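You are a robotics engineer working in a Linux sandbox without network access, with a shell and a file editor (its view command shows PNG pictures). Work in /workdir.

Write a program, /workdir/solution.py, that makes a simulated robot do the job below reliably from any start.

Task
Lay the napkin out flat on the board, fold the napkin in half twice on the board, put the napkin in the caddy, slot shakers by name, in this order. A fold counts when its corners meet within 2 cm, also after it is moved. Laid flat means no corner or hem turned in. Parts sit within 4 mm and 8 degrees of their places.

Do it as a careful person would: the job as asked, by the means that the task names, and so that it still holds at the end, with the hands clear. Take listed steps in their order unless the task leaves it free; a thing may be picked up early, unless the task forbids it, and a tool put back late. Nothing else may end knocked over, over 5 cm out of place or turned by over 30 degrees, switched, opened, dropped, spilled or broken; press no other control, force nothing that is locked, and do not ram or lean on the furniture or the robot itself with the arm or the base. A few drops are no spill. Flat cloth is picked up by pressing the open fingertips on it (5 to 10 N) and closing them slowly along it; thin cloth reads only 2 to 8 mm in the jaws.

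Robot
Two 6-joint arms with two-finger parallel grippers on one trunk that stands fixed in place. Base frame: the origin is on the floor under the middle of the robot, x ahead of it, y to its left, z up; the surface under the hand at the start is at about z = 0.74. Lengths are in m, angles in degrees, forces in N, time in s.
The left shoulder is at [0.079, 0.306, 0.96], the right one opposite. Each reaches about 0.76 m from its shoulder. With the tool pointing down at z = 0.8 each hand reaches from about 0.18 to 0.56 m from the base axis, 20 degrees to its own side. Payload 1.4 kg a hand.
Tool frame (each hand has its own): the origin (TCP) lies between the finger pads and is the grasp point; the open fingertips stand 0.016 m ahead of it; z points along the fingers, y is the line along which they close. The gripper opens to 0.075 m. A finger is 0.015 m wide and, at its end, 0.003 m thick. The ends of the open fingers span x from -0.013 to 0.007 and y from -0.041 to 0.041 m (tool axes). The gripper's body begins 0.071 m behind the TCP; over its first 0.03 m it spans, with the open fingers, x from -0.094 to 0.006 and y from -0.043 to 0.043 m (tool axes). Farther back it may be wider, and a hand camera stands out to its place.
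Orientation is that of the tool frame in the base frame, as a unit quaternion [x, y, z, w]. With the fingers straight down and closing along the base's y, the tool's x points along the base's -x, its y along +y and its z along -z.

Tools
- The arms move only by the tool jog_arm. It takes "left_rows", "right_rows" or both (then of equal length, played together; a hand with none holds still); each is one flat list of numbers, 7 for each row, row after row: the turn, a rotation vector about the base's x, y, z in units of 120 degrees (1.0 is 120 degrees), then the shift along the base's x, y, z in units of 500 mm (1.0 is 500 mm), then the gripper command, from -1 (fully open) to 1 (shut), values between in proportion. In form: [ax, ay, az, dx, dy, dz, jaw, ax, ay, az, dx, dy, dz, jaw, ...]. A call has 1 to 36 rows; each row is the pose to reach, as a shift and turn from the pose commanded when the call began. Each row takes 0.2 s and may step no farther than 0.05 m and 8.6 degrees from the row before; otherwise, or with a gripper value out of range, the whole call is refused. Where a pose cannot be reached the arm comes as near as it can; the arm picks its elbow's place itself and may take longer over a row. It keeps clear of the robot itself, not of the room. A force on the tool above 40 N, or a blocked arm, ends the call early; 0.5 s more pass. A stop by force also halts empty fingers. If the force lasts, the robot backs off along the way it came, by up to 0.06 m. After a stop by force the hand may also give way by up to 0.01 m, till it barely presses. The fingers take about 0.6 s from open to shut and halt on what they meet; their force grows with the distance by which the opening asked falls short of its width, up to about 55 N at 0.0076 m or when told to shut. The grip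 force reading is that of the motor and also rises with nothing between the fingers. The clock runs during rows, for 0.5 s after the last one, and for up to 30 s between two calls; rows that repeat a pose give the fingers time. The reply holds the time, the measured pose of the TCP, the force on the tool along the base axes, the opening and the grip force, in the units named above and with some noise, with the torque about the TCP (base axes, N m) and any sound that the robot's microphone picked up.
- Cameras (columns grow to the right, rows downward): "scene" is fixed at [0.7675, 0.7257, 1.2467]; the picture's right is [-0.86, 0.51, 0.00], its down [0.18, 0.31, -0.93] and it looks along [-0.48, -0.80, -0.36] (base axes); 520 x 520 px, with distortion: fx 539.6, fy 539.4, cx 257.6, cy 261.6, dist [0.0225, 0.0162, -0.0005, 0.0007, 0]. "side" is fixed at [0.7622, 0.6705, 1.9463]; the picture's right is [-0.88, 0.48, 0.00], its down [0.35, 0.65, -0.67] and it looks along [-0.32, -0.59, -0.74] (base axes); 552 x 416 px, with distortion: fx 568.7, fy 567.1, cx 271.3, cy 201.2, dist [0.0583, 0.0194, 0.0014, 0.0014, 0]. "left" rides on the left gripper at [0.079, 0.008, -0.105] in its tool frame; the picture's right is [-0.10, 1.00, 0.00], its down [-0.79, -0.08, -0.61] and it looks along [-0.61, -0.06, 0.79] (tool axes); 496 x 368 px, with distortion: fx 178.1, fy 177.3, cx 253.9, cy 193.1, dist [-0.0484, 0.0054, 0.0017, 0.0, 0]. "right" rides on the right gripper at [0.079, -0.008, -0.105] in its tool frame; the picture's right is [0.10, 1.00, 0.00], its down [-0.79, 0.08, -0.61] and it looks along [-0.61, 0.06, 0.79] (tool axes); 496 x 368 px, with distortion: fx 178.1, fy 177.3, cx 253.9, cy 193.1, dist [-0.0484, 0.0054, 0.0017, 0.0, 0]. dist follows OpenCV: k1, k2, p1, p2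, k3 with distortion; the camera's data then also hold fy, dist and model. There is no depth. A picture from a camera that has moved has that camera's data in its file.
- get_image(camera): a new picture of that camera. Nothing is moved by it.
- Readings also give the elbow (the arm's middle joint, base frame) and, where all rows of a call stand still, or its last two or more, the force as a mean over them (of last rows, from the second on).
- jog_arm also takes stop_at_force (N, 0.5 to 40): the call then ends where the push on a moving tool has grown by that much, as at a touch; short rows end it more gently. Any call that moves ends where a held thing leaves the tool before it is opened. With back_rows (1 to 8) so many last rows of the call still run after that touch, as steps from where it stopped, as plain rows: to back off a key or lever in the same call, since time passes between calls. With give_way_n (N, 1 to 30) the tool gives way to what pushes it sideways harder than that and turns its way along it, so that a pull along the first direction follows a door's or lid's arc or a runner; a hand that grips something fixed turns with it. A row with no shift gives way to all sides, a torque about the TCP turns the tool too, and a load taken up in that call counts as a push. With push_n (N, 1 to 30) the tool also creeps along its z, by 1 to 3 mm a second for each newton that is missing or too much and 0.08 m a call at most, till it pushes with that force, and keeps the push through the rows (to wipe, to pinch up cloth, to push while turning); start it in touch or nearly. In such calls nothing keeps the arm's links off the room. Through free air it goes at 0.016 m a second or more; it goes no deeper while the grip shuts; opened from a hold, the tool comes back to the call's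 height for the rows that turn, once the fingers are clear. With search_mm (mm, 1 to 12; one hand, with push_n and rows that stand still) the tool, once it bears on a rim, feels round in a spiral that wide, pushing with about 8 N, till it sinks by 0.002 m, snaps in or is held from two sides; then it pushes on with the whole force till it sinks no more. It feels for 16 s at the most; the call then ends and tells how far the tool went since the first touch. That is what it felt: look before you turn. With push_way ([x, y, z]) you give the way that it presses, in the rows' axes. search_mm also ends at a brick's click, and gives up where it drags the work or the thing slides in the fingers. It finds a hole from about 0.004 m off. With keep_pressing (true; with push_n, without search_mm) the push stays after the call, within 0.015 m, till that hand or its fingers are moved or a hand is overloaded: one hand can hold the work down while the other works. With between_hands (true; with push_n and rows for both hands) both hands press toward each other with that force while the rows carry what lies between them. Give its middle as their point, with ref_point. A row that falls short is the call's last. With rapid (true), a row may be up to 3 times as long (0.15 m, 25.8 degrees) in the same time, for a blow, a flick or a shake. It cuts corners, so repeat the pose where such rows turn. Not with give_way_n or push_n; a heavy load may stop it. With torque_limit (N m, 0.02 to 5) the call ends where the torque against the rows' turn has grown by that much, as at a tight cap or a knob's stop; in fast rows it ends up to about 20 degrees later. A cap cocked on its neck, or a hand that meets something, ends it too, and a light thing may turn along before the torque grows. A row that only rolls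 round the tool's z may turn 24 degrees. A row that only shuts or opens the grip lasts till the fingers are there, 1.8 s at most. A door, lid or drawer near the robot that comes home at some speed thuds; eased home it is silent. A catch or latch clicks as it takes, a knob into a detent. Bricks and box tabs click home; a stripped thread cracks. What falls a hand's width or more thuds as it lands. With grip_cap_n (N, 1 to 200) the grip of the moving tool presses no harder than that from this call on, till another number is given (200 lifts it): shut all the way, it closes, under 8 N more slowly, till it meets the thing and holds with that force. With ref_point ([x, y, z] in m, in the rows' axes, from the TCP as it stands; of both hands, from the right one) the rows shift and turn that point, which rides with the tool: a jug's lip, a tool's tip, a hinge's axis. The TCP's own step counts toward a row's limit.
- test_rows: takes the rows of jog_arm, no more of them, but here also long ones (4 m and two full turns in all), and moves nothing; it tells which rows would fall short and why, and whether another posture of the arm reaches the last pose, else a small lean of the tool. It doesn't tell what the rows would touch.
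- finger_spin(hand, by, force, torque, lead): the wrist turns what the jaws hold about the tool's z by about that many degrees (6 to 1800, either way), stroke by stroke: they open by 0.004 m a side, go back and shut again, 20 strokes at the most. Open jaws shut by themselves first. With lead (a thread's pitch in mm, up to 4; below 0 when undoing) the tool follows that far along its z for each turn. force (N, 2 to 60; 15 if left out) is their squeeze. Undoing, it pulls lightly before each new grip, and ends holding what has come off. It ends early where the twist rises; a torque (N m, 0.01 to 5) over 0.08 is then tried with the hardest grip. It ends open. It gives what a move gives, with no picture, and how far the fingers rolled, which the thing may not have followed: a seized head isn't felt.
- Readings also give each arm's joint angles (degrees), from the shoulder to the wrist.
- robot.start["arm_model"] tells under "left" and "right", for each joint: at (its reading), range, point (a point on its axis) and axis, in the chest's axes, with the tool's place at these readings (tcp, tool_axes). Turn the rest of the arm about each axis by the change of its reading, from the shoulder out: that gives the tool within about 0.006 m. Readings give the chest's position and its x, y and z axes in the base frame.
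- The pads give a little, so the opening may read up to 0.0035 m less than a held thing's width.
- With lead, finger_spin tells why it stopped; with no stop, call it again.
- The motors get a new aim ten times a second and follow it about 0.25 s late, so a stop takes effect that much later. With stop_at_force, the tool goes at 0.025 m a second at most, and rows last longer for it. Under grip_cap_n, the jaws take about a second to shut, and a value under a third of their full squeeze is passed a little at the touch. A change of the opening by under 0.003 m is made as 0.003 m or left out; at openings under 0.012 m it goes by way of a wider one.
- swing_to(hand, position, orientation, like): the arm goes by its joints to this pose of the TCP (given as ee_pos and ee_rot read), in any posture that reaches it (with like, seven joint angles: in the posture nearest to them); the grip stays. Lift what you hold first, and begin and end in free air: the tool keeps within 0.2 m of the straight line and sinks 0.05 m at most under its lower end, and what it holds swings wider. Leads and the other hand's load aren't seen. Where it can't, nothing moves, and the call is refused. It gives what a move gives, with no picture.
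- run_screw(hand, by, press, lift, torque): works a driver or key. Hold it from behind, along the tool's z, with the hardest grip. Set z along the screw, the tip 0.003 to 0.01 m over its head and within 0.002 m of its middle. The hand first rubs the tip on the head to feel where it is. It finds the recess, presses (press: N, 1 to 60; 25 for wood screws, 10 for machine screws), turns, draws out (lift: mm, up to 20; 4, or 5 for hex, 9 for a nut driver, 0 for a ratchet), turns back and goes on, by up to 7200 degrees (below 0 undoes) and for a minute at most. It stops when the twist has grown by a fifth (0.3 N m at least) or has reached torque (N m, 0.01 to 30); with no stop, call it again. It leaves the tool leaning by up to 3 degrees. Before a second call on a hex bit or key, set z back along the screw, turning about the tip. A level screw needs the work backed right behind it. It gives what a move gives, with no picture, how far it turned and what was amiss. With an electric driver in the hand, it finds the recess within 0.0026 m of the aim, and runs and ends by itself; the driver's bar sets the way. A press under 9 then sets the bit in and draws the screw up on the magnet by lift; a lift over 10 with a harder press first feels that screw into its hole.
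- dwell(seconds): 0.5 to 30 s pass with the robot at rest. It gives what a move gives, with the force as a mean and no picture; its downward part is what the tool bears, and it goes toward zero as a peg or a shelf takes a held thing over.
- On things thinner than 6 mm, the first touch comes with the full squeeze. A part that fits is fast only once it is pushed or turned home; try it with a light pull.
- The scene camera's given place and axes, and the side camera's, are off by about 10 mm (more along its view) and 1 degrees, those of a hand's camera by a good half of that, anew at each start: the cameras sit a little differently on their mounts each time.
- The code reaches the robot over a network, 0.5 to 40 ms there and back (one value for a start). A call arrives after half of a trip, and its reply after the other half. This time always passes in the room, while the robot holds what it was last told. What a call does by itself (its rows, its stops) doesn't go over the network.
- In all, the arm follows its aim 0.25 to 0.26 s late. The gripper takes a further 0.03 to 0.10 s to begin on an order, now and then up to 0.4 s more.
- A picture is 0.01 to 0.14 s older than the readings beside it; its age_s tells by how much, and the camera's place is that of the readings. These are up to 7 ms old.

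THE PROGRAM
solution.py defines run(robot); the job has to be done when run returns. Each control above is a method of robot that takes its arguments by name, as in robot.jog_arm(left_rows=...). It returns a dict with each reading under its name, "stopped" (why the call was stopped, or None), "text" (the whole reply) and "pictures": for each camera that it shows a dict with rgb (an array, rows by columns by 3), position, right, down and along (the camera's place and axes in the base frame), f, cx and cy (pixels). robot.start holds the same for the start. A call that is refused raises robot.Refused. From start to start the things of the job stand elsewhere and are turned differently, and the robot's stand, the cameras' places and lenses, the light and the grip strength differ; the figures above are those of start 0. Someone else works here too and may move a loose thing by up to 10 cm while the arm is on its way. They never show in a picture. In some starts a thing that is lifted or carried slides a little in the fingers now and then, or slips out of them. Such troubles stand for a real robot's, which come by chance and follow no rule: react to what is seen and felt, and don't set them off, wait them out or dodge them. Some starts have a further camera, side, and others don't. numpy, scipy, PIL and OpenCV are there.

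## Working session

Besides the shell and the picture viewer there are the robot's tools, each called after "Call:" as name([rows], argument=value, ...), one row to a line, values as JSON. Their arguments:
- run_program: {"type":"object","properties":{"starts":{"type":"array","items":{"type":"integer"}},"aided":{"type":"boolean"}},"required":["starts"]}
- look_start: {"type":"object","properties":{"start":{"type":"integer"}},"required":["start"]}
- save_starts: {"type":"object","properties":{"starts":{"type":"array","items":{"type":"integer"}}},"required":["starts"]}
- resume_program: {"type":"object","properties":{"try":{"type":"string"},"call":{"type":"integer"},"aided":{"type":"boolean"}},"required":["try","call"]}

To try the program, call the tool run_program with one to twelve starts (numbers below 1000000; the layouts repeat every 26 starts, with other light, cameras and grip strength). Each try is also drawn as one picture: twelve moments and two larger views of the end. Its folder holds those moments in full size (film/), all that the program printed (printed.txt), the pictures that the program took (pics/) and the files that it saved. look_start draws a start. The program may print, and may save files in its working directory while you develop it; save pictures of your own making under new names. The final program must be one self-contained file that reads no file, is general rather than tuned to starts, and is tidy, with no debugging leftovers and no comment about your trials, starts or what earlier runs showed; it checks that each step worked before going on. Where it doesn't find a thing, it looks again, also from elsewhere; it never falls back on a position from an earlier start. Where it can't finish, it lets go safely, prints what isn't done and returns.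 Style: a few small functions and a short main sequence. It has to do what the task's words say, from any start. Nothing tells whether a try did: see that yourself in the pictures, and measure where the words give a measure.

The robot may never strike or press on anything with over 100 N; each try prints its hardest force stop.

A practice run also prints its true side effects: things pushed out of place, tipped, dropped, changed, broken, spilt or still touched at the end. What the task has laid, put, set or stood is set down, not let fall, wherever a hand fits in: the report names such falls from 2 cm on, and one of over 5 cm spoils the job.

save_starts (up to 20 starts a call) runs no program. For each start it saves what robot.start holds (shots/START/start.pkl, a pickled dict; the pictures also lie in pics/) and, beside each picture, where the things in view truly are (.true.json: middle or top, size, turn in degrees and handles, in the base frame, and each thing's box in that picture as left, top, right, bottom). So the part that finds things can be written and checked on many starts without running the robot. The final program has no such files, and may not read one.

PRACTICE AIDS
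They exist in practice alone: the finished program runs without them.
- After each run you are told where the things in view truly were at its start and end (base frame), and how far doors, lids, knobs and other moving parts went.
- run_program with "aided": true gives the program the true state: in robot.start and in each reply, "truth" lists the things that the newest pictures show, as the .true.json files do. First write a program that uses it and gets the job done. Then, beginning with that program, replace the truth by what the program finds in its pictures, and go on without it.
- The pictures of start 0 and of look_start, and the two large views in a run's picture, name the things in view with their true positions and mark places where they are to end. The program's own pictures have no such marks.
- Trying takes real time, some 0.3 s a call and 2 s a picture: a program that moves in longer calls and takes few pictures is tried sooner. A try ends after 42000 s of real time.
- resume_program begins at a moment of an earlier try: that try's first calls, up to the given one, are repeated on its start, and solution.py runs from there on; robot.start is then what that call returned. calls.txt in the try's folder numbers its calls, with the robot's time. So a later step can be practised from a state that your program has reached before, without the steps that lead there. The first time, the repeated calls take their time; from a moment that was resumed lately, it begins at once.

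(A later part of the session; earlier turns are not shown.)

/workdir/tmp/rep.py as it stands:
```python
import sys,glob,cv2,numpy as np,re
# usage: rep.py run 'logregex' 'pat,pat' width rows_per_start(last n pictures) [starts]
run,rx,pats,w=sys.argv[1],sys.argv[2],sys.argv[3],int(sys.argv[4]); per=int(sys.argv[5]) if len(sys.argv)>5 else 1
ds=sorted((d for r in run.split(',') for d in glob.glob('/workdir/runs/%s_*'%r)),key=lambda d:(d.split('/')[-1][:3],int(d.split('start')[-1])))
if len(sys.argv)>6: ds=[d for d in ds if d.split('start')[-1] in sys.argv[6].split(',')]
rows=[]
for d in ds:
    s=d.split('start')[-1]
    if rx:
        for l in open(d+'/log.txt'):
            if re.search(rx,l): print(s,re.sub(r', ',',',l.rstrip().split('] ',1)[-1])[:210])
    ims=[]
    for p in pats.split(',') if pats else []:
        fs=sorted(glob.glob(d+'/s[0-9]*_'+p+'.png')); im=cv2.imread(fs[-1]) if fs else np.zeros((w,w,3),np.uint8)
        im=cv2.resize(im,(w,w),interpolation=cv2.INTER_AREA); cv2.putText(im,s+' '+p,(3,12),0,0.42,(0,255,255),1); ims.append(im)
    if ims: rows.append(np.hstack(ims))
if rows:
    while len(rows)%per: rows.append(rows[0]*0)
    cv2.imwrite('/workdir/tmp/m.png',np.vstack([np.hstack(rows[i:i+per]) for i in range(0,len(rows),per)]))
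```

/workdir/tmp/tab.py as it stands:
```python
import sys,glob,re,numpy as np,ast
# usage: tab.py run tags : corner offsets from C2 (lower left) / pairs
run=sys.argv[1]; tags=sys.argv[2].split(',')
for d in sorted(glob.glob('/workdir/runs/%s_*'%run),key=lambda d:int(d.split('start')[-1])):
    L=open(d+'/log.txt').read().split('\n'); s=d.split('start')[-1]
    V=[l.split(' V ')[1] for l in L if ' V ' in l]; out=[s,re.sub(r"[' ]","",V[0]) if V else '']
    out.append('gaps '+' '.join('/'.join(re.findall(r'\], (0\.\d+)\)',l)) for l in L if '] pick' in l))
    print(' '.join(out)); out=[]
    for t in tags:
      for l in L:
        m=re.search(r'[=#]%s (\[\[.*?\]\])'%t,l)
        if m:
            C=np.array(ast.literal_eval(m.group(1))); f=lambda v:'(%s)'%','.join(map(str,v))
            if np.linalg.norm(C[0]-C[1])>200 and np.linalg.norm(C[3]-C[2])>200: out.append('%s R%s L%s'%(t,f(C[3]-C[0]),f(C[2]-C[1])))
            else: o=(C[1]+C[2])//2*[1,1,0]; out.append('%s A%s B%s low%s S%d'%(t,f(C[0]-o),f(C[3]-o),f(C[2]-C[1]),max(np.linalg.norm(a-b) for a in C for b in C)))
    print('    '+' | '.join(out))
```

Call:
run_program(starts=[652,678,704,730,756,782,808,834,860,886,912,938], aided=true)

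```text
start 652: the program ran to its end; ended at 174 s after 111 calls; force stops 0; side effects: none; picture: runs/097_start652/film.png
truly, at the start (base frame, m): napkin middle [0.481, 0.127, 0.775], its own corners [[0.637, 0.094, 0.763], [0.554, 0.27, 0.763], [0.365, 0.101, 0.765], [0.424, -0.023, 0.763]], 45% lying open; board top [0.515, 0.082, 0.762], turned -90.0 degrees; caddy top [0.453, -0.27, 0.746], turned -90.0 degrees; cheese shaker middle [0.625, 0.341, 0.788], turned 95.0 degrees; chili shaker middle [0.319, 0.401, 0.778], turned -155.0 degrees; basil shaker middle [0.598, 0.429, 0.788], turned 10.0 degrees; garlic shaker middle [0.419, 0.372, 0.788], turned -5.0 degrees; fennel shaker middle [0.486, 0.45, 0.788], turned 114.0 degrees; board middle [0.515, 0.082, 0.751], turned -90.0 degrees; shaker stand middle [0.518, 0.405, 0.753], turned -88.0 degrees; caddy middle [0.489, -0.27, 0.755], turned -90.0 degrees
truly, at the end (base frame, m): napkin middle [0.466, -0.05, 0.774], its own corners [[0.331, -0.007, 0.764], [0.366, -0.024, 0.77], [0.378, -0.037, 0.767], [0.458, -0.028, 0.763]], 23% lying open; board top [0.515, 0.082, 0.762], turned -90.0 degrees; caddy top [0.453, -0.27, 0.746], turned -90.0 degrees; cheese shaker middle [0.625, 0.341, 0.788], turned 95.0 degrees; chili shaker middle [0.319, 0.401, 0.778], turned -155.0 degrees; basil shaker middle [0.598, 0.429, 0.788], turned 10.0 degrees; garlic shaker middle [0.419, 0.372, 0.788], turned -5.0 degrees; fennel shaker middle [0.486, 0.45, 0.788], turned 114.0 degrees; board middle [0.515, 0.082, 0.751], turned -90.0 degrees; shaker stand middle [0.518, 0.405, 0.753], turned -88.0 degrees; caddy middle [0.489, -0.27, 0.755], turned -90.0 degrees

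start 678: the program ran to its end; ended at 168 s after 114 calls; force stops 0; side effects: none; picture: runs/097_start678/film.png
truly, at the start (base frame, m): napkin middle [0.481, 0.127, 0.775], its own corners [[0.637, 0.095, 0.763], [0.554, 0.27, 0.763], [0.365, 0.101, 0.765], [0.424, -0.023, 0.763]], 45% lying open; board top [0.515, 0.082, 0.762], turned -90.0 degrees; caddy top [0.453, -0.27, 0.746], turned -90.0 degrees; cheese shaker middle [0.625, 0.342, 0.788], turned 95.0 degrees; chili shaker middle [0.319, 0.401, 0.778], turned -155.0 degrees; basil shaker middle [0.598, 0.429, 0.788], turned 10.0 degrees; garlic shaker middle [0.419, 0.372, 0.788], turned -5.0 degrees; fennel shaker middle [0.486, 0.45, 0.788], turned 114.0 degrees; board middle [0.515, 0.082, 0.751], turned -90.0 degrees; caddy middle [0.489, -0.27, 0.755], turned -90.0 degrees; shaker stand middle [0.518, 0.405, 0.753], turned -88.0 degrees
truly, at the end (base frame, m): napkin middle [0.448, 0.035, 0.773], its own corners [[0.44, -0.004, 0.763], [0.501, 0.155, 0.763], [0.391, 0.095, 0.764], [0.402, 0.055, 0.763]], 30% lying open; board top [0.515, 0.082, 0.762], turned -90.0 degrees; caddy top [0.453, -0.27, 0.746], turned -90.0 degrees; cheese shaker middle [0.625, 0.342, 0.788], turned 95.0 degrees; chili shaker middle [0.319, 0.401, 0.778], turned -155.0 degrees; basil shaker middle [0.598, 0.429, 0.788], turned 10.0 degrees; garlic shaker middle [0.419, 0.372, 0.788], turned -5.0 degrees; fennel shaker middle [0.486, 0.45, 0.788], turned 114.0 degrees; board middle [0.515, 0.082, 0.751], turned -90.0 degrees; shaker stand middle [0.518, 0.405, 0.753], turned -88.0 degrees; caddy middle [0.489, -0.27, 0.755], turned -90.0 degrees

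start 704: the program ran to its end; ended at 160 s after 115 calls; force stops 0; side effects: none; picture: runs/097_start704/film.png
truly, at the start (base frame, m): napkin middle [0.481, 0.127, 0.775], its own corners [[0.637, 0.094, 0.763], [0.554, 0.27, 0.763], [0.365, 0.101, 0.765], [0.424, -0.023, 0.763]], 45% lying open; board top [0.515, 0.082, 0.762], turned -90.0 degrees; caddy top [0.453, -0.27, 0.746], turned -90.0 degrees; cheese shaker middle [0.625, 0.341, 0.788], turned 95.0 degrees; chili shaker middle [0.319, 0.401, 0.778], turned -155.0 degrees; basil shaker middle [0.598, 0.429, 0.788], turned 10.0 degrees; garlic shaker middle [0.419, 0.372, 0.788], turned -5.0 degrees; fennel shaker middle [0.486, 0.45, 0.788], turned 114.0 degrees; board middle [0.515, 0.082, 0.751], turned -90.0 degrees; caddy middle [0.489, -0.27, 0.755], turned -90.0 degrees; shaker stand middle [0.518, 0.405, 0.753], turned -88.0 degrees
truly, at the end (base frame, m): napkin middle [0.46, 0.017, 0.775], its own corners [[0.483, -0.027, 0.763], [0.44, 0.149, 0.763], [0.38, 0.078, 0.763], [0.402, 0.002, 0.763]], 27% lying open; board top [0.515, 0.082, 0.762], turned -90.0 degrees; caddy top [0.453, -0.27, 0.746], turned -90.0 degrees; cheese shaker middle [0.625, 0.341, 0.788], turned 95.0 degrees; chili shaker middle [0.319, 0.401, 0.778], turned -155.0 degrees; basil shaker middle [0.598, 0.429, 0.788], turned 10.0 degrees; garlic shaker middle [0.419, 0.372, 0.788], turned -5.0 degrees; fennel shaker middle [0.486, 0.45, 0.788], turned 114.0 degrees; board middle [0.515, 0.082, 0.751], turned -90.0 degrees; shaker stand middle [0.518, 0.405, 0.753], turned -88.0 degrees; caddy middle [0.489, -0.27, 0.755], turned -90.0 degrees

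start 730: the program ran to its end; ended at 268 s after 180 calls; force stops 0; side effects: none; picture: runs/097_start730/film.png
truly, at the start (base frame, m): napkin middle [0.481, 0.127, 0.775], its own corners [[0.637, 0.094, 0.763], [0.554, 0.27, 0.763], [0.365, 0.101, 0.765], [0.424, -0.023, 0.763]], 45% lying open; board top [0.515, 0.082, 0.762], turned -90.0 degrees; caddy top [0.453, -0.27, 0.746], turned -90.0 degrees; cheese shaker middle [0.625, 0.341, 0.788], turned 95.0 degrees; chili shaker middle [0.319, 0.401, 0.778], turned -155.0 degrees; basil shaker middle [0.598, 0.429, 0.788], turned 10.0 degrees; garlic shaker middle [0.419, 0.372, 0.788], turned -5.0 degrees; fennel shaker middle [0.486, 0.45, 0.788], turned 114.0 degrees; board middle [0.515, 0.082, 0.751], turned -90.0 degrees; shaker stand middle [0.518, 0.405, 0.753], turned -88.0 degrees; caddy middle [0.489, -0.27, 0.755], turned -90.0 degrees
truly, at the end (base frame, m): napkin middle [0.471, 0.005, 0.769], its own corners [[0.4, 0.076, 0.763], [0.438, 0.062, 0.763], [0.395, 0.093, 0.777], [0.395, 0.054, 0.763]], 28% lying open; board top [0.515, 0.082, 0.762], turned -90.0 degrees; caddy top [0.453, -0.27, 0.746], turned -90.0 degrees; cheese shaker middle [0.625, 0.341, 0.788], turned 95.0 degrees; chili shaker middle [0.319, 0.401, 0.778], turned -155.0 degrees; basil shaker middle [0.598, 0.429, 0.788], turned 10.0 degrees; garlic shaker middle [0.419, 0.372, 0.788], turned -5.0 degrees; fennel shaker middle [0.486, 0.45, 0.788], turned 114.0 degrees; board middle [0.515, 0.082, 0.751], turned -90.0 degrees; shaker stand middle [0.518, 0.405, 0.753], turned -88.0 degrees; caddy middle [0.489, -0.27, 0.755], turned -90.0 degrees

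start 756: the program ran to its end; ended at 173 s after 114 calls; force stops 0; side effects: none; picture: runs/097_start756/film.png
truly, at the start (base frame, m): napkin middle [0.481, 0.127, 0.775], its own corners [[0.637, 0.095, 0.763], [0.554, 0.27, 0.763], [0.365, 0.101, 0.765], [0.424, -0.023, 0.763]], 45% lying open; board top [0.515, 0.082, 0.762], turned -90.0 degrees; caddy top [0.453, -0.27, 0.746], turned -90.0 degrees; cheese shaker middle [0.625, 0.342, 0.788], turned 95.0 degrees; chili shaker middle [0.319, 0.401, 0.778], turned -155.0 degrees; basil shaker middle [0.598, 0.429, 0.788], turned 10.0 degrees; garlic shaker middle [0.419, 0.372, 0.788], turned -5.0 degrees; fennel shaker middle [0.486, 0.45, 0.788], turned 114.0 degrees; board middle [0.515, 0.082, 0.751], turned -90.0 degrees; shaker stand middle [0.518, 0.405, 0.753], turned -88.0 degrees; caddy middle [0.489, -0.27, 0.755], turned -90.0 degrees
truly, at the end (base frame, m): napkin middle [0.485, -0.008, 0.771], its own corners [[0.407, 0.064, 0.765], [0.434, 0.092, 0.766], [0.466, 0.08, 0.764], [0.417, 0.043, 0.763]], 22% lying open; board top [0.515, 0.082, 0.762], turned -90.0 degrees; caddy top [0.453, -0.27, 0.746], turned -90.0 degrees; cheese shaker middle [0.625, 0.342, 0.788], turned 95.0 degrees; chili shaker middle [0.319, 0.401, 0.778], turned -155.0 degrees; basil shaker middle [0.598, 0.429, 0.788], turned 10.0 degrees; garlic shaker middle [0.419, 0.372, 0.788], turned -5.0 degrees; fennel shaker middle [0.486, 0.45, 0.788], turned 114.0 degrees; board middle [0.515, 0.082, 0.751], turned -90.0 degrees; shaker stand middle [0.518, 0.405, 0.753], turned -88.0 degrees; caddy middle [0.489, -0.27, 0.755], turned -90.0 degrees

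start 782: the program ran to its end; ended at 166 s after 117 calls; force stops 0; side effects: none; picture: runs/097_start782/film.png
truly, at the start (base frame, m): napkin middle [0.481, 0.127, 0.775], its own corners [[0.637, 0.095, 0.763], [0.554, 0.27, 0.763], [0.365, 0.101, 0.765], [0.424, -0.023, 0.763]], 45% lying open; board top [0.515, 0.082, 0.762], turned -90.0 degrees; caddy top [0.453, -0.27, 0.746], turned -90.0 degrees; cheese shaker middle [0.625, 0.342, 0.788], turned 95.0 degrees; chili shaker middle [0.319, 0.401, 0.778], turned -155.0 degrees; basil shaker middle [0.598, 0.429, 0.788], turned 10.0 degrees; garlic shaker middle [0.419, 0.372, 0.788], turned -5.0 degrees; fennel shaker middle [0.486, 0.45, 0.788], turned 114.0 degrees; board middle [0.515, 0.082, 0.751], turned -90.0 degrees; shaker stand middle [0.518, 0.405, 0.753], turned -88.0 degrees; caddy middle [0.489, -0.27, 0.755], turned -90.0 degrees
truly, at the end (base frame, m): napkin middle [0.468, -0.033, 0.771], its own corners [[0.399, 0.011, 0.763], [0.41, 0.061, 0.763], [0.388, 0.055, 0.771], [0.418, -0.002, 0.763]], 26% lying open; board top [0.515, 0.082, 0.762], turned -90.0 degrees; caddy top [0.453, -0.27, 0.746], turned -90.0 degrees; cheese shaker middle [0.625, 0.342, 0.788], turned 95.0 degrees; chili shaker middle [0.319, 0.401, 0.778], turned -155.0 degrees; basil shaker middle [0.598, 0.429, 0.788], turned 10.0 degrees; garlic shaker middle [0.419, 0.372, 0.788], turned -5.0 degrees; fennel shaker middle [0.486, 0.45, 0.788], turned 114.0 degrees; board middle [0.515, 0.082, 0.751], turned -90.0 degrees; shaker stand middle [0.518, 0.405, 0.753], turned -88.0 degrees; caddy middle [0.489, -0.27, 0.755], turned -90.0 degrees

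start 808: the program ran to its end; ended at 183 s after 115 calls; force stops 0; side effects: none; picture: runs/097_start808/film.png
truly, at the start (base frame, m): napkin middle [0.481, 0.127, 0.775], its own corners [[0.637, 0.095, 0.763], [0.554, 0.27, 0.763], [0.365, 0.101, 0.765], [0.424, -0.023, 0.763]], 45% lying open; board top [0.515, 0.082, 0.762], turned -90.0 degrees; caddy top [0.453, -0.27, 0.746], turned -90.0 degrees; cheese shaker middle [0.625, 0.342, 0.788], turned 95.0 degrees; chili shaker middle [0.319, 0.401, 0.778], turned -155.0 degrees; basil shaker middle [0.598, 0.429, 0.788], turned 10.0 degrees; garlic shaker middle [0.419, 0.372, 0.788], turned -5.0 degrees; fennel shaker middle [0.486, 0.45, 0.788], turned 114.0 degrees; board middle [0.515, 0.082, 0.751], turned -90.0 degrees; caddy middle [0.489, -0.27, 0.755], turned -90.0 degrees; shaker stand middle [0.518, 0.405, 0.753], turned -88.0 degrees
truly, at the end (base frame, m): napkin middle [0.464, -0.014, 0.77], its own corners [[0.385, 0.044, 0.763], [0.4, 0.059, 0.762], [0.376, 0.067, 0.773], [0.402, 0.041, 0.763]], 28% lying open; board top [0.515, 0.082, 0.762], turned -90.0 degrees; caddy top [0.453, -0.27, 0.746], turned -90.0 degrees; cheese shaker middle [0.625, 0.342, 0.788], turned 95.0 degrees; chili shaker middle [0.319, 0.401, 0.778], turned -155.0 degrees; basil shaker middle [0.598, 0.429, 0.788], turned 10.0 degrees; garlic shaker middle [0.419, 0.372, 0.788], turned -5.0 degrees; fennel shaker middle [0.486, 0.45, 0.788], turned 114.0 degrees; board middle [0.515, 0.082, 0.751], turned -90.0 degrees; shaker stand middle [0.518, 0.405, 0.753], turned -88.0 degrees; caddy middle [0.489, -0.27, 0.755], turned -90.0 degrees

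start 834: the program ran to its end; ended at 172 s after 114 calls; force stops 0; side effects: none; picture: runs/097_start834/film.png
truly, at the start (base frame, m): napkin middle [0.481, 0.127, 0.775], its own corners [[0.637, 0.095, 0.763], [0.554, 0.27, 0.763], [0.365, 0.101, 0.765], [0.424, -0.023, 0.763]], 45% lying open; board top [0.515, 0.082, 0.762], turned -90.0 degrees; caddy top [0.453, -0.27, 0.746], turned -90.0 degrees; cheese shaker middle [0.625, 0.342, 0.788], turned 95.0 degrees; chili shaker middle [0.319, 0.401, 0.778], turned -155.0 degrees; basil shaker middle [0.598, 0.429, 0.788], turned 10.0 degrees; garlic shaker middle [0.419, 0.372, 0.788], turned -5.0 degrees; fennel shaker middle [0.486, 0.45, 0.788], turned 114.0 degrees; board middle [0.515, 0.082, 0.751], turned -90.0 degrees; caddy middle [0.489, -0.27, 0.755], turned -90.0 degrees; shaker stand middle [0.518, 0.405, 0.753], turned -88.0 degrees
truly, at the end (base frame, m): napkin middle [0.425, 0.043, 0.774], its own corners [[0.355, -0.065, 0.763], [0.377, 0.19, 0.763], [0.349, 0.084, 0.771], [0.403, 0.08, 0.766]], 27% lying open; board top [0.515, 0.082, 0.762], turned -90.0 degrees; caddy top [0.453, -0.27, 0.746], turned -90.0 degrees; cheese shaker middle [0.625, 0.342, 0.788], turned 95.0 degrees; chili shaker middle [0.319, 0.401, 0.778], turned -155.0 degrees; basil shaker middle [0.598, 0.429, 0.788], turned 10.0 degrees; garlic shaker middle [0.419, 0.372, 0.788], turned -5.0 degrees; fennel shaker middle [0.486, 0.45, 0.788], turned 114.0 degrees; board middle [0.515, 0.082, 0.751], turned -90.0 degrees; shaker stand middle [0.518, 0.405, 0.753], turned -88.0 degrees; caddy middle [0.489, -0.27, 0.755], turned -90.0 degrees

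start 860: the program ran to its end; ended at 174 s after 118 calls; force stops 0; side effects: none; picture: runs/097_start860/film.png
truly, at the start (base frame, m): napkin middle [0.481, 0.127, 0.775], its own corners [[0.637, 0.094, 0.763], [0.554, 0.27, 0.763], [0.365, 0.101, 0.765], [0.424, -0.023, 0.763]], 45% lying open; board top [0.515, 0.082, 0.762], turned -90.0 degrees; caddy top [0.453, -0.27, 0.746], turned -90.0 degrees; cheese shaker middle [0.625, 0.341, 0.788], turned 95.0 degrees; chili shaker middle [0.319, 0.401, 0.778], turned -155.0 degrees; basil shaker middle [0.598, 0.429, 0.788], turned 10.0 degrees; garlic shaker middle [0.419, 0.372, 0.788], turned -5.0 degrees; fennel shaker middle [0.486, 0.45, 0.788], turned 114.0 degrees; board middle [0.515, 0.082, 0.751], turned -90.0 degrees; shaker stand middle [0.518, 0.405, 0.753], turned -88.0 degrees; caddy middle [0.489, -0.27, 0.755], turned -90.0 degrees
truly, at the end (base frame, m): napkin middle [0.396, 0.145, 0.769], its own corners [[0.384, 0.15, 0.774], [0.358, 0.165, 0.763], [0.337, 0.146, 0.763], [0.385, 0.153, 0.782]], 25% lying open; board top [0.515, 0.082, 0.762], turned -90.0 degrees; caddy top [0.453, -0.27, 0.746], turned -90.0 degrees; cheese shaker middle [0.625, 0.341, 0.788], turned 95.0 degrees; chili shaker middle [0.319, 0.401, 0.778], turned -155.0 degrees; basil shaker middle [0.598, 0.429, 0.788], turned 10.0 degrees; garlic shaker middle [0.419, 0.372, 0.788], turned -5.0 degrees; fennel shaker middle [0.486, 0.45, 0.788], turned 114.0 degrees; board middle [0.515, 0.082, 0.751], turned -90.0 degrees; shaker stand middle [0.518, 0.405, 0.753], turned -88.0 degrees; caddy middle [0.489, -0.27, 0.755], turned -90.0 degrees

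start 886: the program ran to its end; ended at 174 s after 114 calls; force stops 0; side effects: none; picture: runs/097_start886/film.png
truly, at the start (base frame, m): napkin middle [0.481, 0.127, 0.775], its own corners [[0.637, 0.095, 0.763], [0.554, 0.27, 0.763], [0.365, 0.101, 0.765], [0.424, -0.023, 0.763]], 45% lying open; board top [0.515, 0.082, 0.762], turned -90.0 degrees; caddy top [0.453, -0.27, 0.746], turned -90.0 degrees; cheese shaker middle [0.625, 0.342, 0.788], turned 95.0 degrees; chili shaker middle [0.319, 0.401, 0.778], turned -155.0 degrees; basil shaker middle [0.598, 0.429, 0.788], turned 10.0 degrees; garlic shaker middle [0.419, 0.372, 0.788], turned -5.0 degrees; fennel shaker middle [0.486, 0.45, 0.788], turned 114.0 degrees; board middle [0.515, 0.082, 0.751], turned -90.0 degrees; caddy middle [0.489, -0.27, 0.755], turned -90.0 degrees; shaker stand middle [0.518, 0.405, 0.753], turned -88.0 degrees
truly, at the end (base frame, m): napkin middle [0.437, 0.122, 0.769], its own corners [[0.383, 0.21, 0.777], [0.395, 0.213, 0.763], [0.354, 0.188, 0.763], [0.376, 0.204, 0.78]], 26% lying open; board top [0.515, 0.082, 0.762], turned -90.0 degrees; caddy top [0.453, -0.27, 0.746], turned -90.0 degrees; cheese shaker middle [0.625, 0.342, 0.788], turned 95.0 degrees; chili shaker middle [0.319, 0.401, 0.778], turned -155.0 degrees; basil shaker middle [0.598, 0.429, 0.788], turned 10.0 degrees; garlic shaker middle [0.419, 0.372, 0.788], turned -5.0 degrees; fennel shaker middle [0.486, 0.45, 0.788], turned 114.0 degrees; board middle [0.515, 0.082, 0.751], turned -90.0 degrees; shaker stand middle [0.518, 0.405, 0.753], turned -88.0 degrees; caddy middle [0.489, -0.27, 0.755], turned -90.0 degrees

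start 912: the program ran to its end; ended at 174 s after 114 calls; force stops 0; side effects: none; picture: runs/097_start912/film.png
truly, at the start (base frame, m): napkin middle [0.481, 0.127, 0.775], its own corners [[0.637, 0.095, 0.763], [0.554, 0.27, 0.763], [0.365, 0.101, 0.765], [0.424, -0.023, 0.763]], 45% lying open; board top [0.515, 0.082, 0.762], turned -90.0 degrees; caddy top [0.453, -0.27, 0.746], turned -90.0 degrees; cheese shaker middle [0.625, 0.342, 0.788], turned 95.0 degrees; chili shaker middle [0.319, 0.401, 0.778], turned -155.0 degrees; basil shaker middle [0.598, 0.429, 0.788], turned 10.0 degrees; garlic shaker middle [0.419, 0.372, 0.788], turned -5.0 degrees; fennel shaker middle [0.486, 0.45, 0.788], turned 114.0 degrees; board middle [0.515, 0.082, 0.751], turned -90.0 degrees; caddy middle [0.489, -0.27, 0.755], turned -90.0 degrees; shaker stand middle [0.518, 0.405, 0.753], turned -88.0 degrees
truly, at the end (base frame, m): napkin middle [0.385, 0.141, 0.769], its own corners [[0.305, 0.144, 0.768], [0.314, 0.166, 0.761], [0.304, 0.149, 0.753], [0.314, 0.146, 0.767]], 21% lying open; board top [0.515, 0.082, 0.762], turned -90.0 degrees; caddy top [0.453, -0.27, 0.746], turned -90.0 degrees; cheese shaker middle [0.625, 0.342, 0.788], turned 95.0 degrees; chili shaker middle [0.319, 0.401, 0.778], turned -155.0 degrees; basil shaker middle [0.598, 0.429, 0.788], turned 10.0 degrees; garlic shaker middle [0.419, 0.372, 0.788], turned -5.0 degrees; fennel shaker middle [0.486, 0.45, 0.788], turned 114.0 degrees; board middle [0.515, 0.082, 0.751], turned -90.0 degrees; shaker stand middle [0.518, 0.405, 0.753], turned -88.0 degrees; caddy middle [0.489, -0.27, 0.755], turned -90.0 degrees

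start 938: the program ran to its end; ended at 175 s after 117 calls; force stops 0; side effects: none; picture: runs/097_start938/film.png
truly, at the start (base frame, m): napkin middle [0.481, 0.127, 0.775], its own corners [[0.637, 0.095, 0.763], [0.554, 0.27, 0.763], [0.365, 0.101, 0.765], [0.424, -0.023, 0.763]], 45% lying open; board top [0.515, 0.082, 0.762], turned -90.0 degrees; caddy top [0.453, -0.27, 0.746], turned -90.0 degrees; cheese shaker middle [0.625, 0.342, 0.788], turned 95.0 degrees; chili shaker middle [0.319, 0.401, 0.778], turned -155.0 degrees; basil shaker middle [0.598, 0.429, 0.788], turned 10.0 degrees; garlic shaker middle [0.419, 0.372, 0.788], turned -5.0 degrees; fennel shaker middle [0.486, 0.45, 0.788], turned 114.0 degrees; board middle [0.515, 0.082, 0.751], turned -90.0 degrees; caddy middle [0.489, -0.27, 0.755], turned -90.0 degrees; shaker stand middle [0.518, 0.405, 0.753], turned -88.0 degrees
truly, at the end (base frame, m): napkin middle [0.431, 0.11, 0.77], its own corners [[0.393, 0.105, 0.769], [0.374, 0.18, 0.763], [0.331, 0.151, 0.764], [0.361, 0.081, 0.764]], 25% lying open; board top [0.515, 0.082, 0.762], turned -90.0 degrees; caddy top [0.453, -0.27, 0.746], turned -90.0 degrees; cheese shaker middle [0.625, 0.342, 0.788], turned 95.0 degrees; chili shaker middle [0.319, 0.401, 0.778], turned -155.0 degrees; basil shaker middle [0.598, 0.429, 0.788], turned 10.0 degrees; garlic shaker middle [0.419, 0.372, 0.788], turned -5.0 degrees; fennel shaker middle [0.486, 0.45, 0.788], turned 114.0 degrees; board middle [0.515, 0.082, 0.751], turned -90.0 degrees; shaker stand middle [0.518, 0.405, 0.753], turned -88.0 degrees; caddy middle [0.489, -0.27, 0.755], turned -90.0 degrees
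```

```bash
cd /workdir; python3 tmp/tab.py 097 strip,held,top,down,square; python3 tmp/rep.py 097 '' 'pheld,ptop,pdown,square' 200 2
```

```text
652 {bite:0.06} gaps 0.0016/0.0022 0.0031
    strip R(38,59,2) L(11,-12,3) | held A(27,-229,1) B(39,-137,1) low(18,-17,2) S240 | top A(-26,-59,1) B(32,-37,43) low(8,10,21) S82 | down A(-42,23,5) B(86,2,1) low(13,-13,-4) S129 | square A(-41,24,2) B(86,2,1) low(12,-13,-3) S128
678 {bite:0.045,l:(ridge,0.045,0.012)} gaps 0.0019/0.0022 0.0019
    strip R(-4,1,1) L(-13,-11,7) | held R(0,8,3) L(-16,-18,8) | top A(22,-174,1) B(-22,-63,11) low(-15,-65,17) S207 | down A(-9,-128,1) B(-46,-68,1) low(-110,-59,1) S170 | square A(-7,-129,1) B(-44,-69,1) low(-110,-59,1) S170
704 {bite:0.075} gaps 0.0018/0.0018 0.0086
    strip R(-2,9,13) L(-7,-5,0) | held R(1,12,15) L(-7,-8,0) | top A(85,-125,1) B(-7,-55,31) low(-23,-22,0) S154 | down A(72,-141,1) B(-9,-111,1) low(-59,-70,0) S180 | square A(72,-141,1) B(-8,-111,1) low(-60,-70,0) S180
730 {f:0.35,l:(ridge,0.045,0.012)} gaps 0.0019/0.0017 0.0025
    strip R(-10,14,7) L(-8,1,16) | held R(-10,19,6) L(-12,-2,16) | top A(-9,-21,16) B(-8,-25,27) low(-3,66,9) S66 | down A(-17,-2,1) B(-21,-24,1) low(-43,30,15) S54 | square A(-16,-1,1) B(-21,-23,1) low(-43,31,14) S54
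756 {f:0.65} gaps 0.0015/0.002 0.0022
    strip R(2,1,1) L(-9,-14,2) | held R(4,4,1) L(-9,-21,3) | top A(-29,-18,2) B(-31,-36,9) low(-14,22,5) S52 | down A(-41,-21,3) B(-31,-42,1) low(31,-11,-2) S59 | square A(-43,-22,3) B(-33,-43,1) low(32,-12,-2) S61
782 {low:1,l:(ridge,0.045,0.012)} gaps 0.0019/0.0015 0.0023
    strip R(15,-1,4) L(-18,-10,12) | held R(32,7,2) L(-19,-12,11) | top A(-2,-112,1) B(27,-105,2) low(-22,-14,2) S119 | down A(0,-46,1) B(19,-58,1) low(-22,-6,8) S63 | square A(0,-47,1) B(19,-61,1) low(-22,-6,8) S65
808 {bite:0.075,f:0.4,speed:0.2} gaps 0.0016/0.002 0.0025
    strip R(3,1,1) L(-14,-16,10) | held R(15,10,1) L(-16,-15,9) | top A(-4,-32,27) B(15,-26,24) low(-16,40,10) S54 | down A(-3,-18,1) B(14,-21,1) low(-24,7,12) S37 | square A(-3,-19,1) B(14,-22,1) low(-24,8,11) S38
834 {f:0.2,l:(ridge,0.045,0.012)} gaps 0.0022/0.0022 0.0075
    strip R(3,8,5) L(-3,5,12) | held R(1,13,6) L(-16,-9,4) | top A(4,-223,1) B(46,-46,19) low(-20,-40,27) S243 | down A(-10,-199,1) B(41,-56,5) low(-29,-109,6) S255 | square A(-9,-202,1) B(40,-57,4) low(-29,-106,8) S256
860 {flip:1,yaw:90,inset:0.012} gaps 0.0018/0.0021 0.0027
    strip R(-12,5,4) L(-8,-8,0) | held R(7,-3,2) L(-19,-17,0) | top R(7,2,2) L(-21,-16,0) | down A(35,-9,8) B(38,-3,11) low(-23,-17,0) S50 | square A(37,-5,12) B(38,-2,20) low(-21,-19,0) S52
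886 {flip:1,yaw:-90,inset:0.012,l:(ridge,0.045,0.012)} gaps 0.0023/0.0023 0.0027
    strip R(6,-12,7) L(-37,-23,5) | held R(-1,-1,12) L(-37,-22,4) | top R(0,0,16) L(-38,-21,5) | down A(-3,1,8) B(-4,-4,25) low(-38,-23,7) S44 | square A(9,9,15) B(2,3,18) low(-41,-24,0) S47
912 {flip:1,yaw:0,inset:0.015} gaps 0.0017/0.002 0.003
    strip R(6,4,4) L(-10,-17,3) | held R(5,6,7) L(-10,-17,-3) | top R(5,5,8) L(-10,-17,-4) | down A(-1,-21,3) B(3,-17,11) low(-3,-16,-13) S29 | square A(-4,-13,6) B(5,-11,5) low(-10,-17,-8) S24
938 {flip:1,d:0.036,f:0.35,k:1.0,h:0.02,l:(ridge,0.045,0.012)} gaps 0.002/0.0022 0.0023
    strip R(-1,-12,4) L(-44,-27,4) | held R(-8,-12,5) L(-43,-24,3) | top R(-9,-10,5) L(-42,-28,3) | down A(39,-52,5) B(22,-78,5) low(-43,-28,1) S92 | square A(40,-61,7) B(8,-84,2) low(-43,-28,1) S99
```

View /workdir/tmp/m.png

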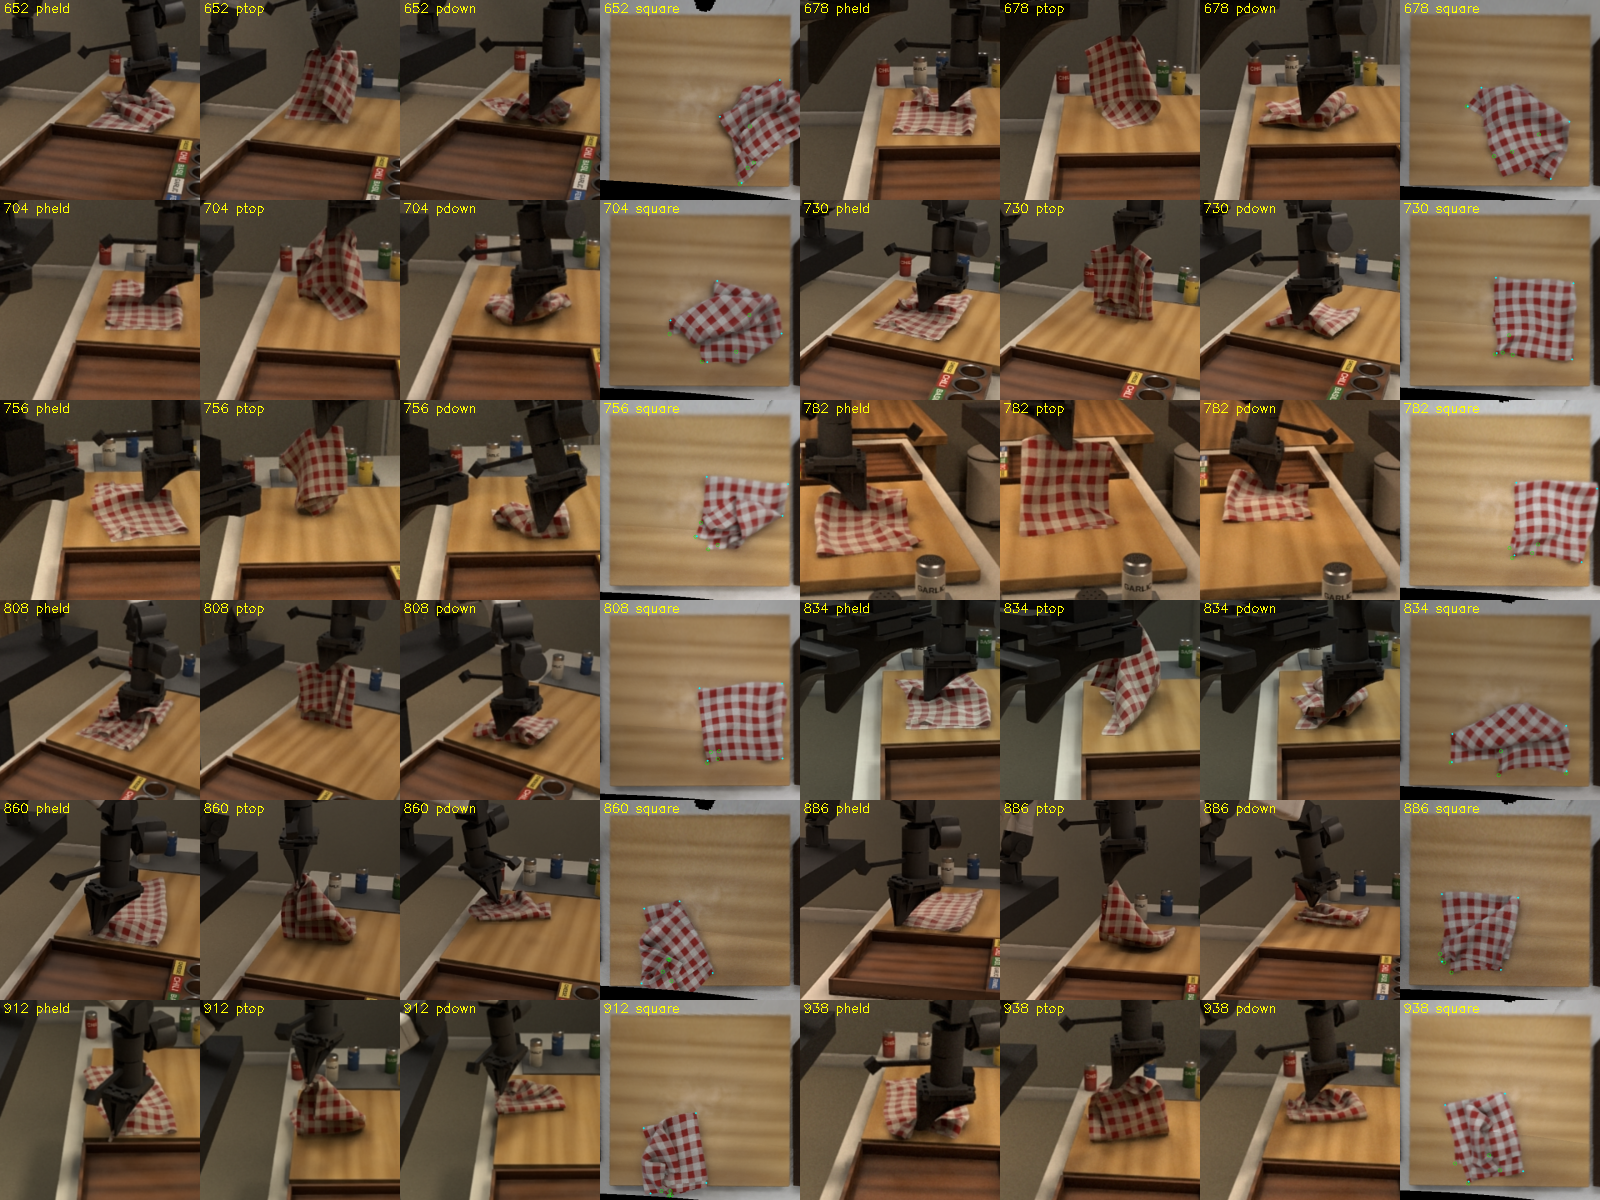

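```bash
cd /workdir; python3 tmp/rep.py 097 'below|#placed|=strip' 'pplaced,strip' 260 3 | cut -c1-150
```

```text
652 below [array([-77., 92.]),array([-112.,-193.])] place [-144.   -4.    0.]
652 below [array([-141.,  65.]),array([ -91.,-125.])] place [-144.   -4.    0.]
652 #placed [[-124,-203,0],[-157,63,4],[-123,52,11],[-94,-128,31]] tips [[-125,54,14],[-90,-121,15]] [0.0013,0.0022]
652 =strip [[-122,-203,0],[-157,63,4],[-146,51,7],[-84,-144,2]] pairs [[-38,-59,-2],[-11,12,-3]] spread 268 open 0.4 top 37
678 below [array([-108., 165.]),array([-157.,-147.])] place [-143.   -4.    0.]
678 below [array([-109., 166.]),array([-157.,-145.])] place [-143.   -4.    0.]
678 #placed [[-165,-144,1],[-108,167,1],[-109,164,31],[-164,-139,17]] tips [[-105,157,16],[-152,-136,14]] [0.0019,0.0022]
678 =strip [[-166,-149,1],[-108,164,1],[-121,153,8],[-170,-148,2]] pairs [[4,-1,-1],[13,11,-7]] spread 317 open 0.5 top 31
704 below [array([-142., 130.]),array([-134.,-181.])] place [-144.   -5.    0.]
704 below [array([-142., 130.]),array([-134.,-181.])] place [-143.   -5.    0.]
704 #placed [[-144,-184,1],[-139,133,1],[-123,112,13],[-137,-176,31]] tips [[-128,116,15],[-132,-176,16]] [0.0018,0.0018]
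704 =strip [[-144,-179,1],[-142,141,1],[-149,136,1],[-146,-170,14]] pairs [[2,-9,-13],[7,5,0]] spread 320 open 0.53 top 14
730 below [array([-95.,144.]),array([-107.,-170.])] place [-144.   -5.    0.]
730 below [array([-94.,146.]),array([-107.,-170.])] place [-143.   -5.    0.]
730 #placed [[-112,-170,1],[-94,147,1],[-97,145,29],[-107,-162,19]] tips [[-90,138,14],[-103,-160,14]] [0.0019,0.0019]
730 =strip [[-113,-170,1],[-93,148,1],[-101,149,17],[-123,-156,8]] pairs [[10,-14,-7],[8,-1,-16]] spread 319 open 0.51 top 25
756 below [array([-139., 118.]),array([-112.,-193.])] place [-144.   -5.    0.]
756 below [array([-136., 120.]),array([-113.,-193.])] place [-143.   -4.    0.]
756 #placed [[-119,-196,0],[-138,120,1],[-118,103,12],[-121,-196,1]] tips [[-123,106,15],[-111,-188,14]] [0.0015,0.002]
756 =strip [[-121,-196,1],[-136,121,1],[-145,107,3],[-119,-195,2]] pairs [[-2,-1,-1],[9,14,-2]] spread 317 open 0.51 top 13
782 below [array([-101., 151.]),array([-135.,-159.])] place [-142.   -4.    0.]
782 below [array([-102., 151.]),array([-135.,-159.])] place [-142.   -4.    0.]
782 #placed [[-139,-158,1],[-101,154,1],[-108,152,25],[-127,-140,29]] tips [[-100,141,13],[-130,-149,14]] [0.0019,0.0015]
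782 =strip [[-139,-158,1],[-101,154,1],[-119,144,13],[-124,-159,5]] pairs [[-15,1,-4],[18,10,-12]] spread 314 open 0.49 top 29
808 below [array([-130., 136.]),array([-123.,-177.])] place [-143.   -5.    0.]
808 below [array([-130., 137.]),array([-122.,-179.])] place [-142.   -5.    0.]
808 #placed [[-129,-178,1],[-130,139,1],[-115,116,30],[-125,-174,27]] tips [[-116,122,15],[-118,-173,14]] [0.0016,0.002]
808 =strip [[-128,-178,1],[-130,139,1],[-144,123,11],[-125,-177,2]] pairs [[-3,-1,-1],[14,16,-10]] spread 317 open 0.5 top 14
834 below [array([-131., 147.]),array([-136.,-165.])] place [-142.   -4.    0.]
834 below [array([-132., 147.]),array([-135.,-166.])] place [-142.   -4.    0.]
834 #placed [[-139,-165,1],[-132,149,1],[-138,150,22],[-138,-157,27]] tips [[-127,139,14],[-132,-156,13]] [0.0022,0.0023]
834 =strip [[-138,-165,1],[-132,149,1],[-135,154,13],[-135,-157,6]] pairs [[-3,-8,-5],[3,-5,-12]] spread 319 open 0.5 top 19
860 below [array([-147., 102.]),array([-101.,-194.])] place [-142.   -5.    0.]
860 below [array([-145., 102.]),array([-101.,-194.])] place [-141.   -5.    0.]
860 #placed [[-103,-210,0],[-149,102,1],[-127,87,16],[-105,-202,25]] tips [[-130,89,14],[-100,-190,14]] [0.0018,0.0018]
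860 =strip [[-103,-210,0],[-149,102,1],[-157,94,1],[-115,-205,4]] pairs [[12,-5,-4],[8,8,0]] spread 315 open 0.52 top 14
886 below [array([-110., 150.]),array([-145.,-164.])] place [-142.   -4.    0.]
886 below [array([-111., 151.]),array([-145.,-164.])] place [-142.   -4.    0.]
886 #placed [[-151,-163,1],[-111,153,1],[-117,152,9],[-144,-152,28]] tips [[-109,141,13],[-140,-155,13]] [0.0023,0.0023]
886 =strip [[-159,-170,1],[-111,145,1],[-148,122,6],[-153,-182,8]] pairs [[-6,12,-7],[37,23,-5]] spread 329 open 0.52 top 15
912 below [array([-167., 101.]),array([-133.,-202.])] place [-143.   -5.    0.]
912 below [array([-182., 100.]),array([-133.,-203.])] place [-143.   -5.    0.]
912 #placed [[-146,-212,-4],[-194,98,1],[-165,85,13],[-138,-204,19]] tips [[-168,87,15],[-131,-199,15]] [0.0017,0.002]
912 =strip [[-146,-213,-3],[-193,98,1],[-203,81,4],[-140,-209,1]] pairs [[-6,-4,-4],[10,17,-3]] spread 314 open 0.5 top 14
938 below [array([-140., 122.]),array([-123.,-188.])] place [-142.   -3.    0.]
938 below [array([-140., 121.]),array([-126.,-191.])] place [-142.   -3.    0.]
938 #placed [[-131,-192,1],[-141,123,1],[-148,121,17],[-138,-183,22]] tips [[-134,111,15],[-122,-181,14]] [0.002,0.0024]
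938 =strip [[-138,-201,1],[-138,116,1],[-182,89,5],[-139,-213,5]] pairs [[1,12,-4],[44,27,-4]] spread 329 open 0.54 top 16
```

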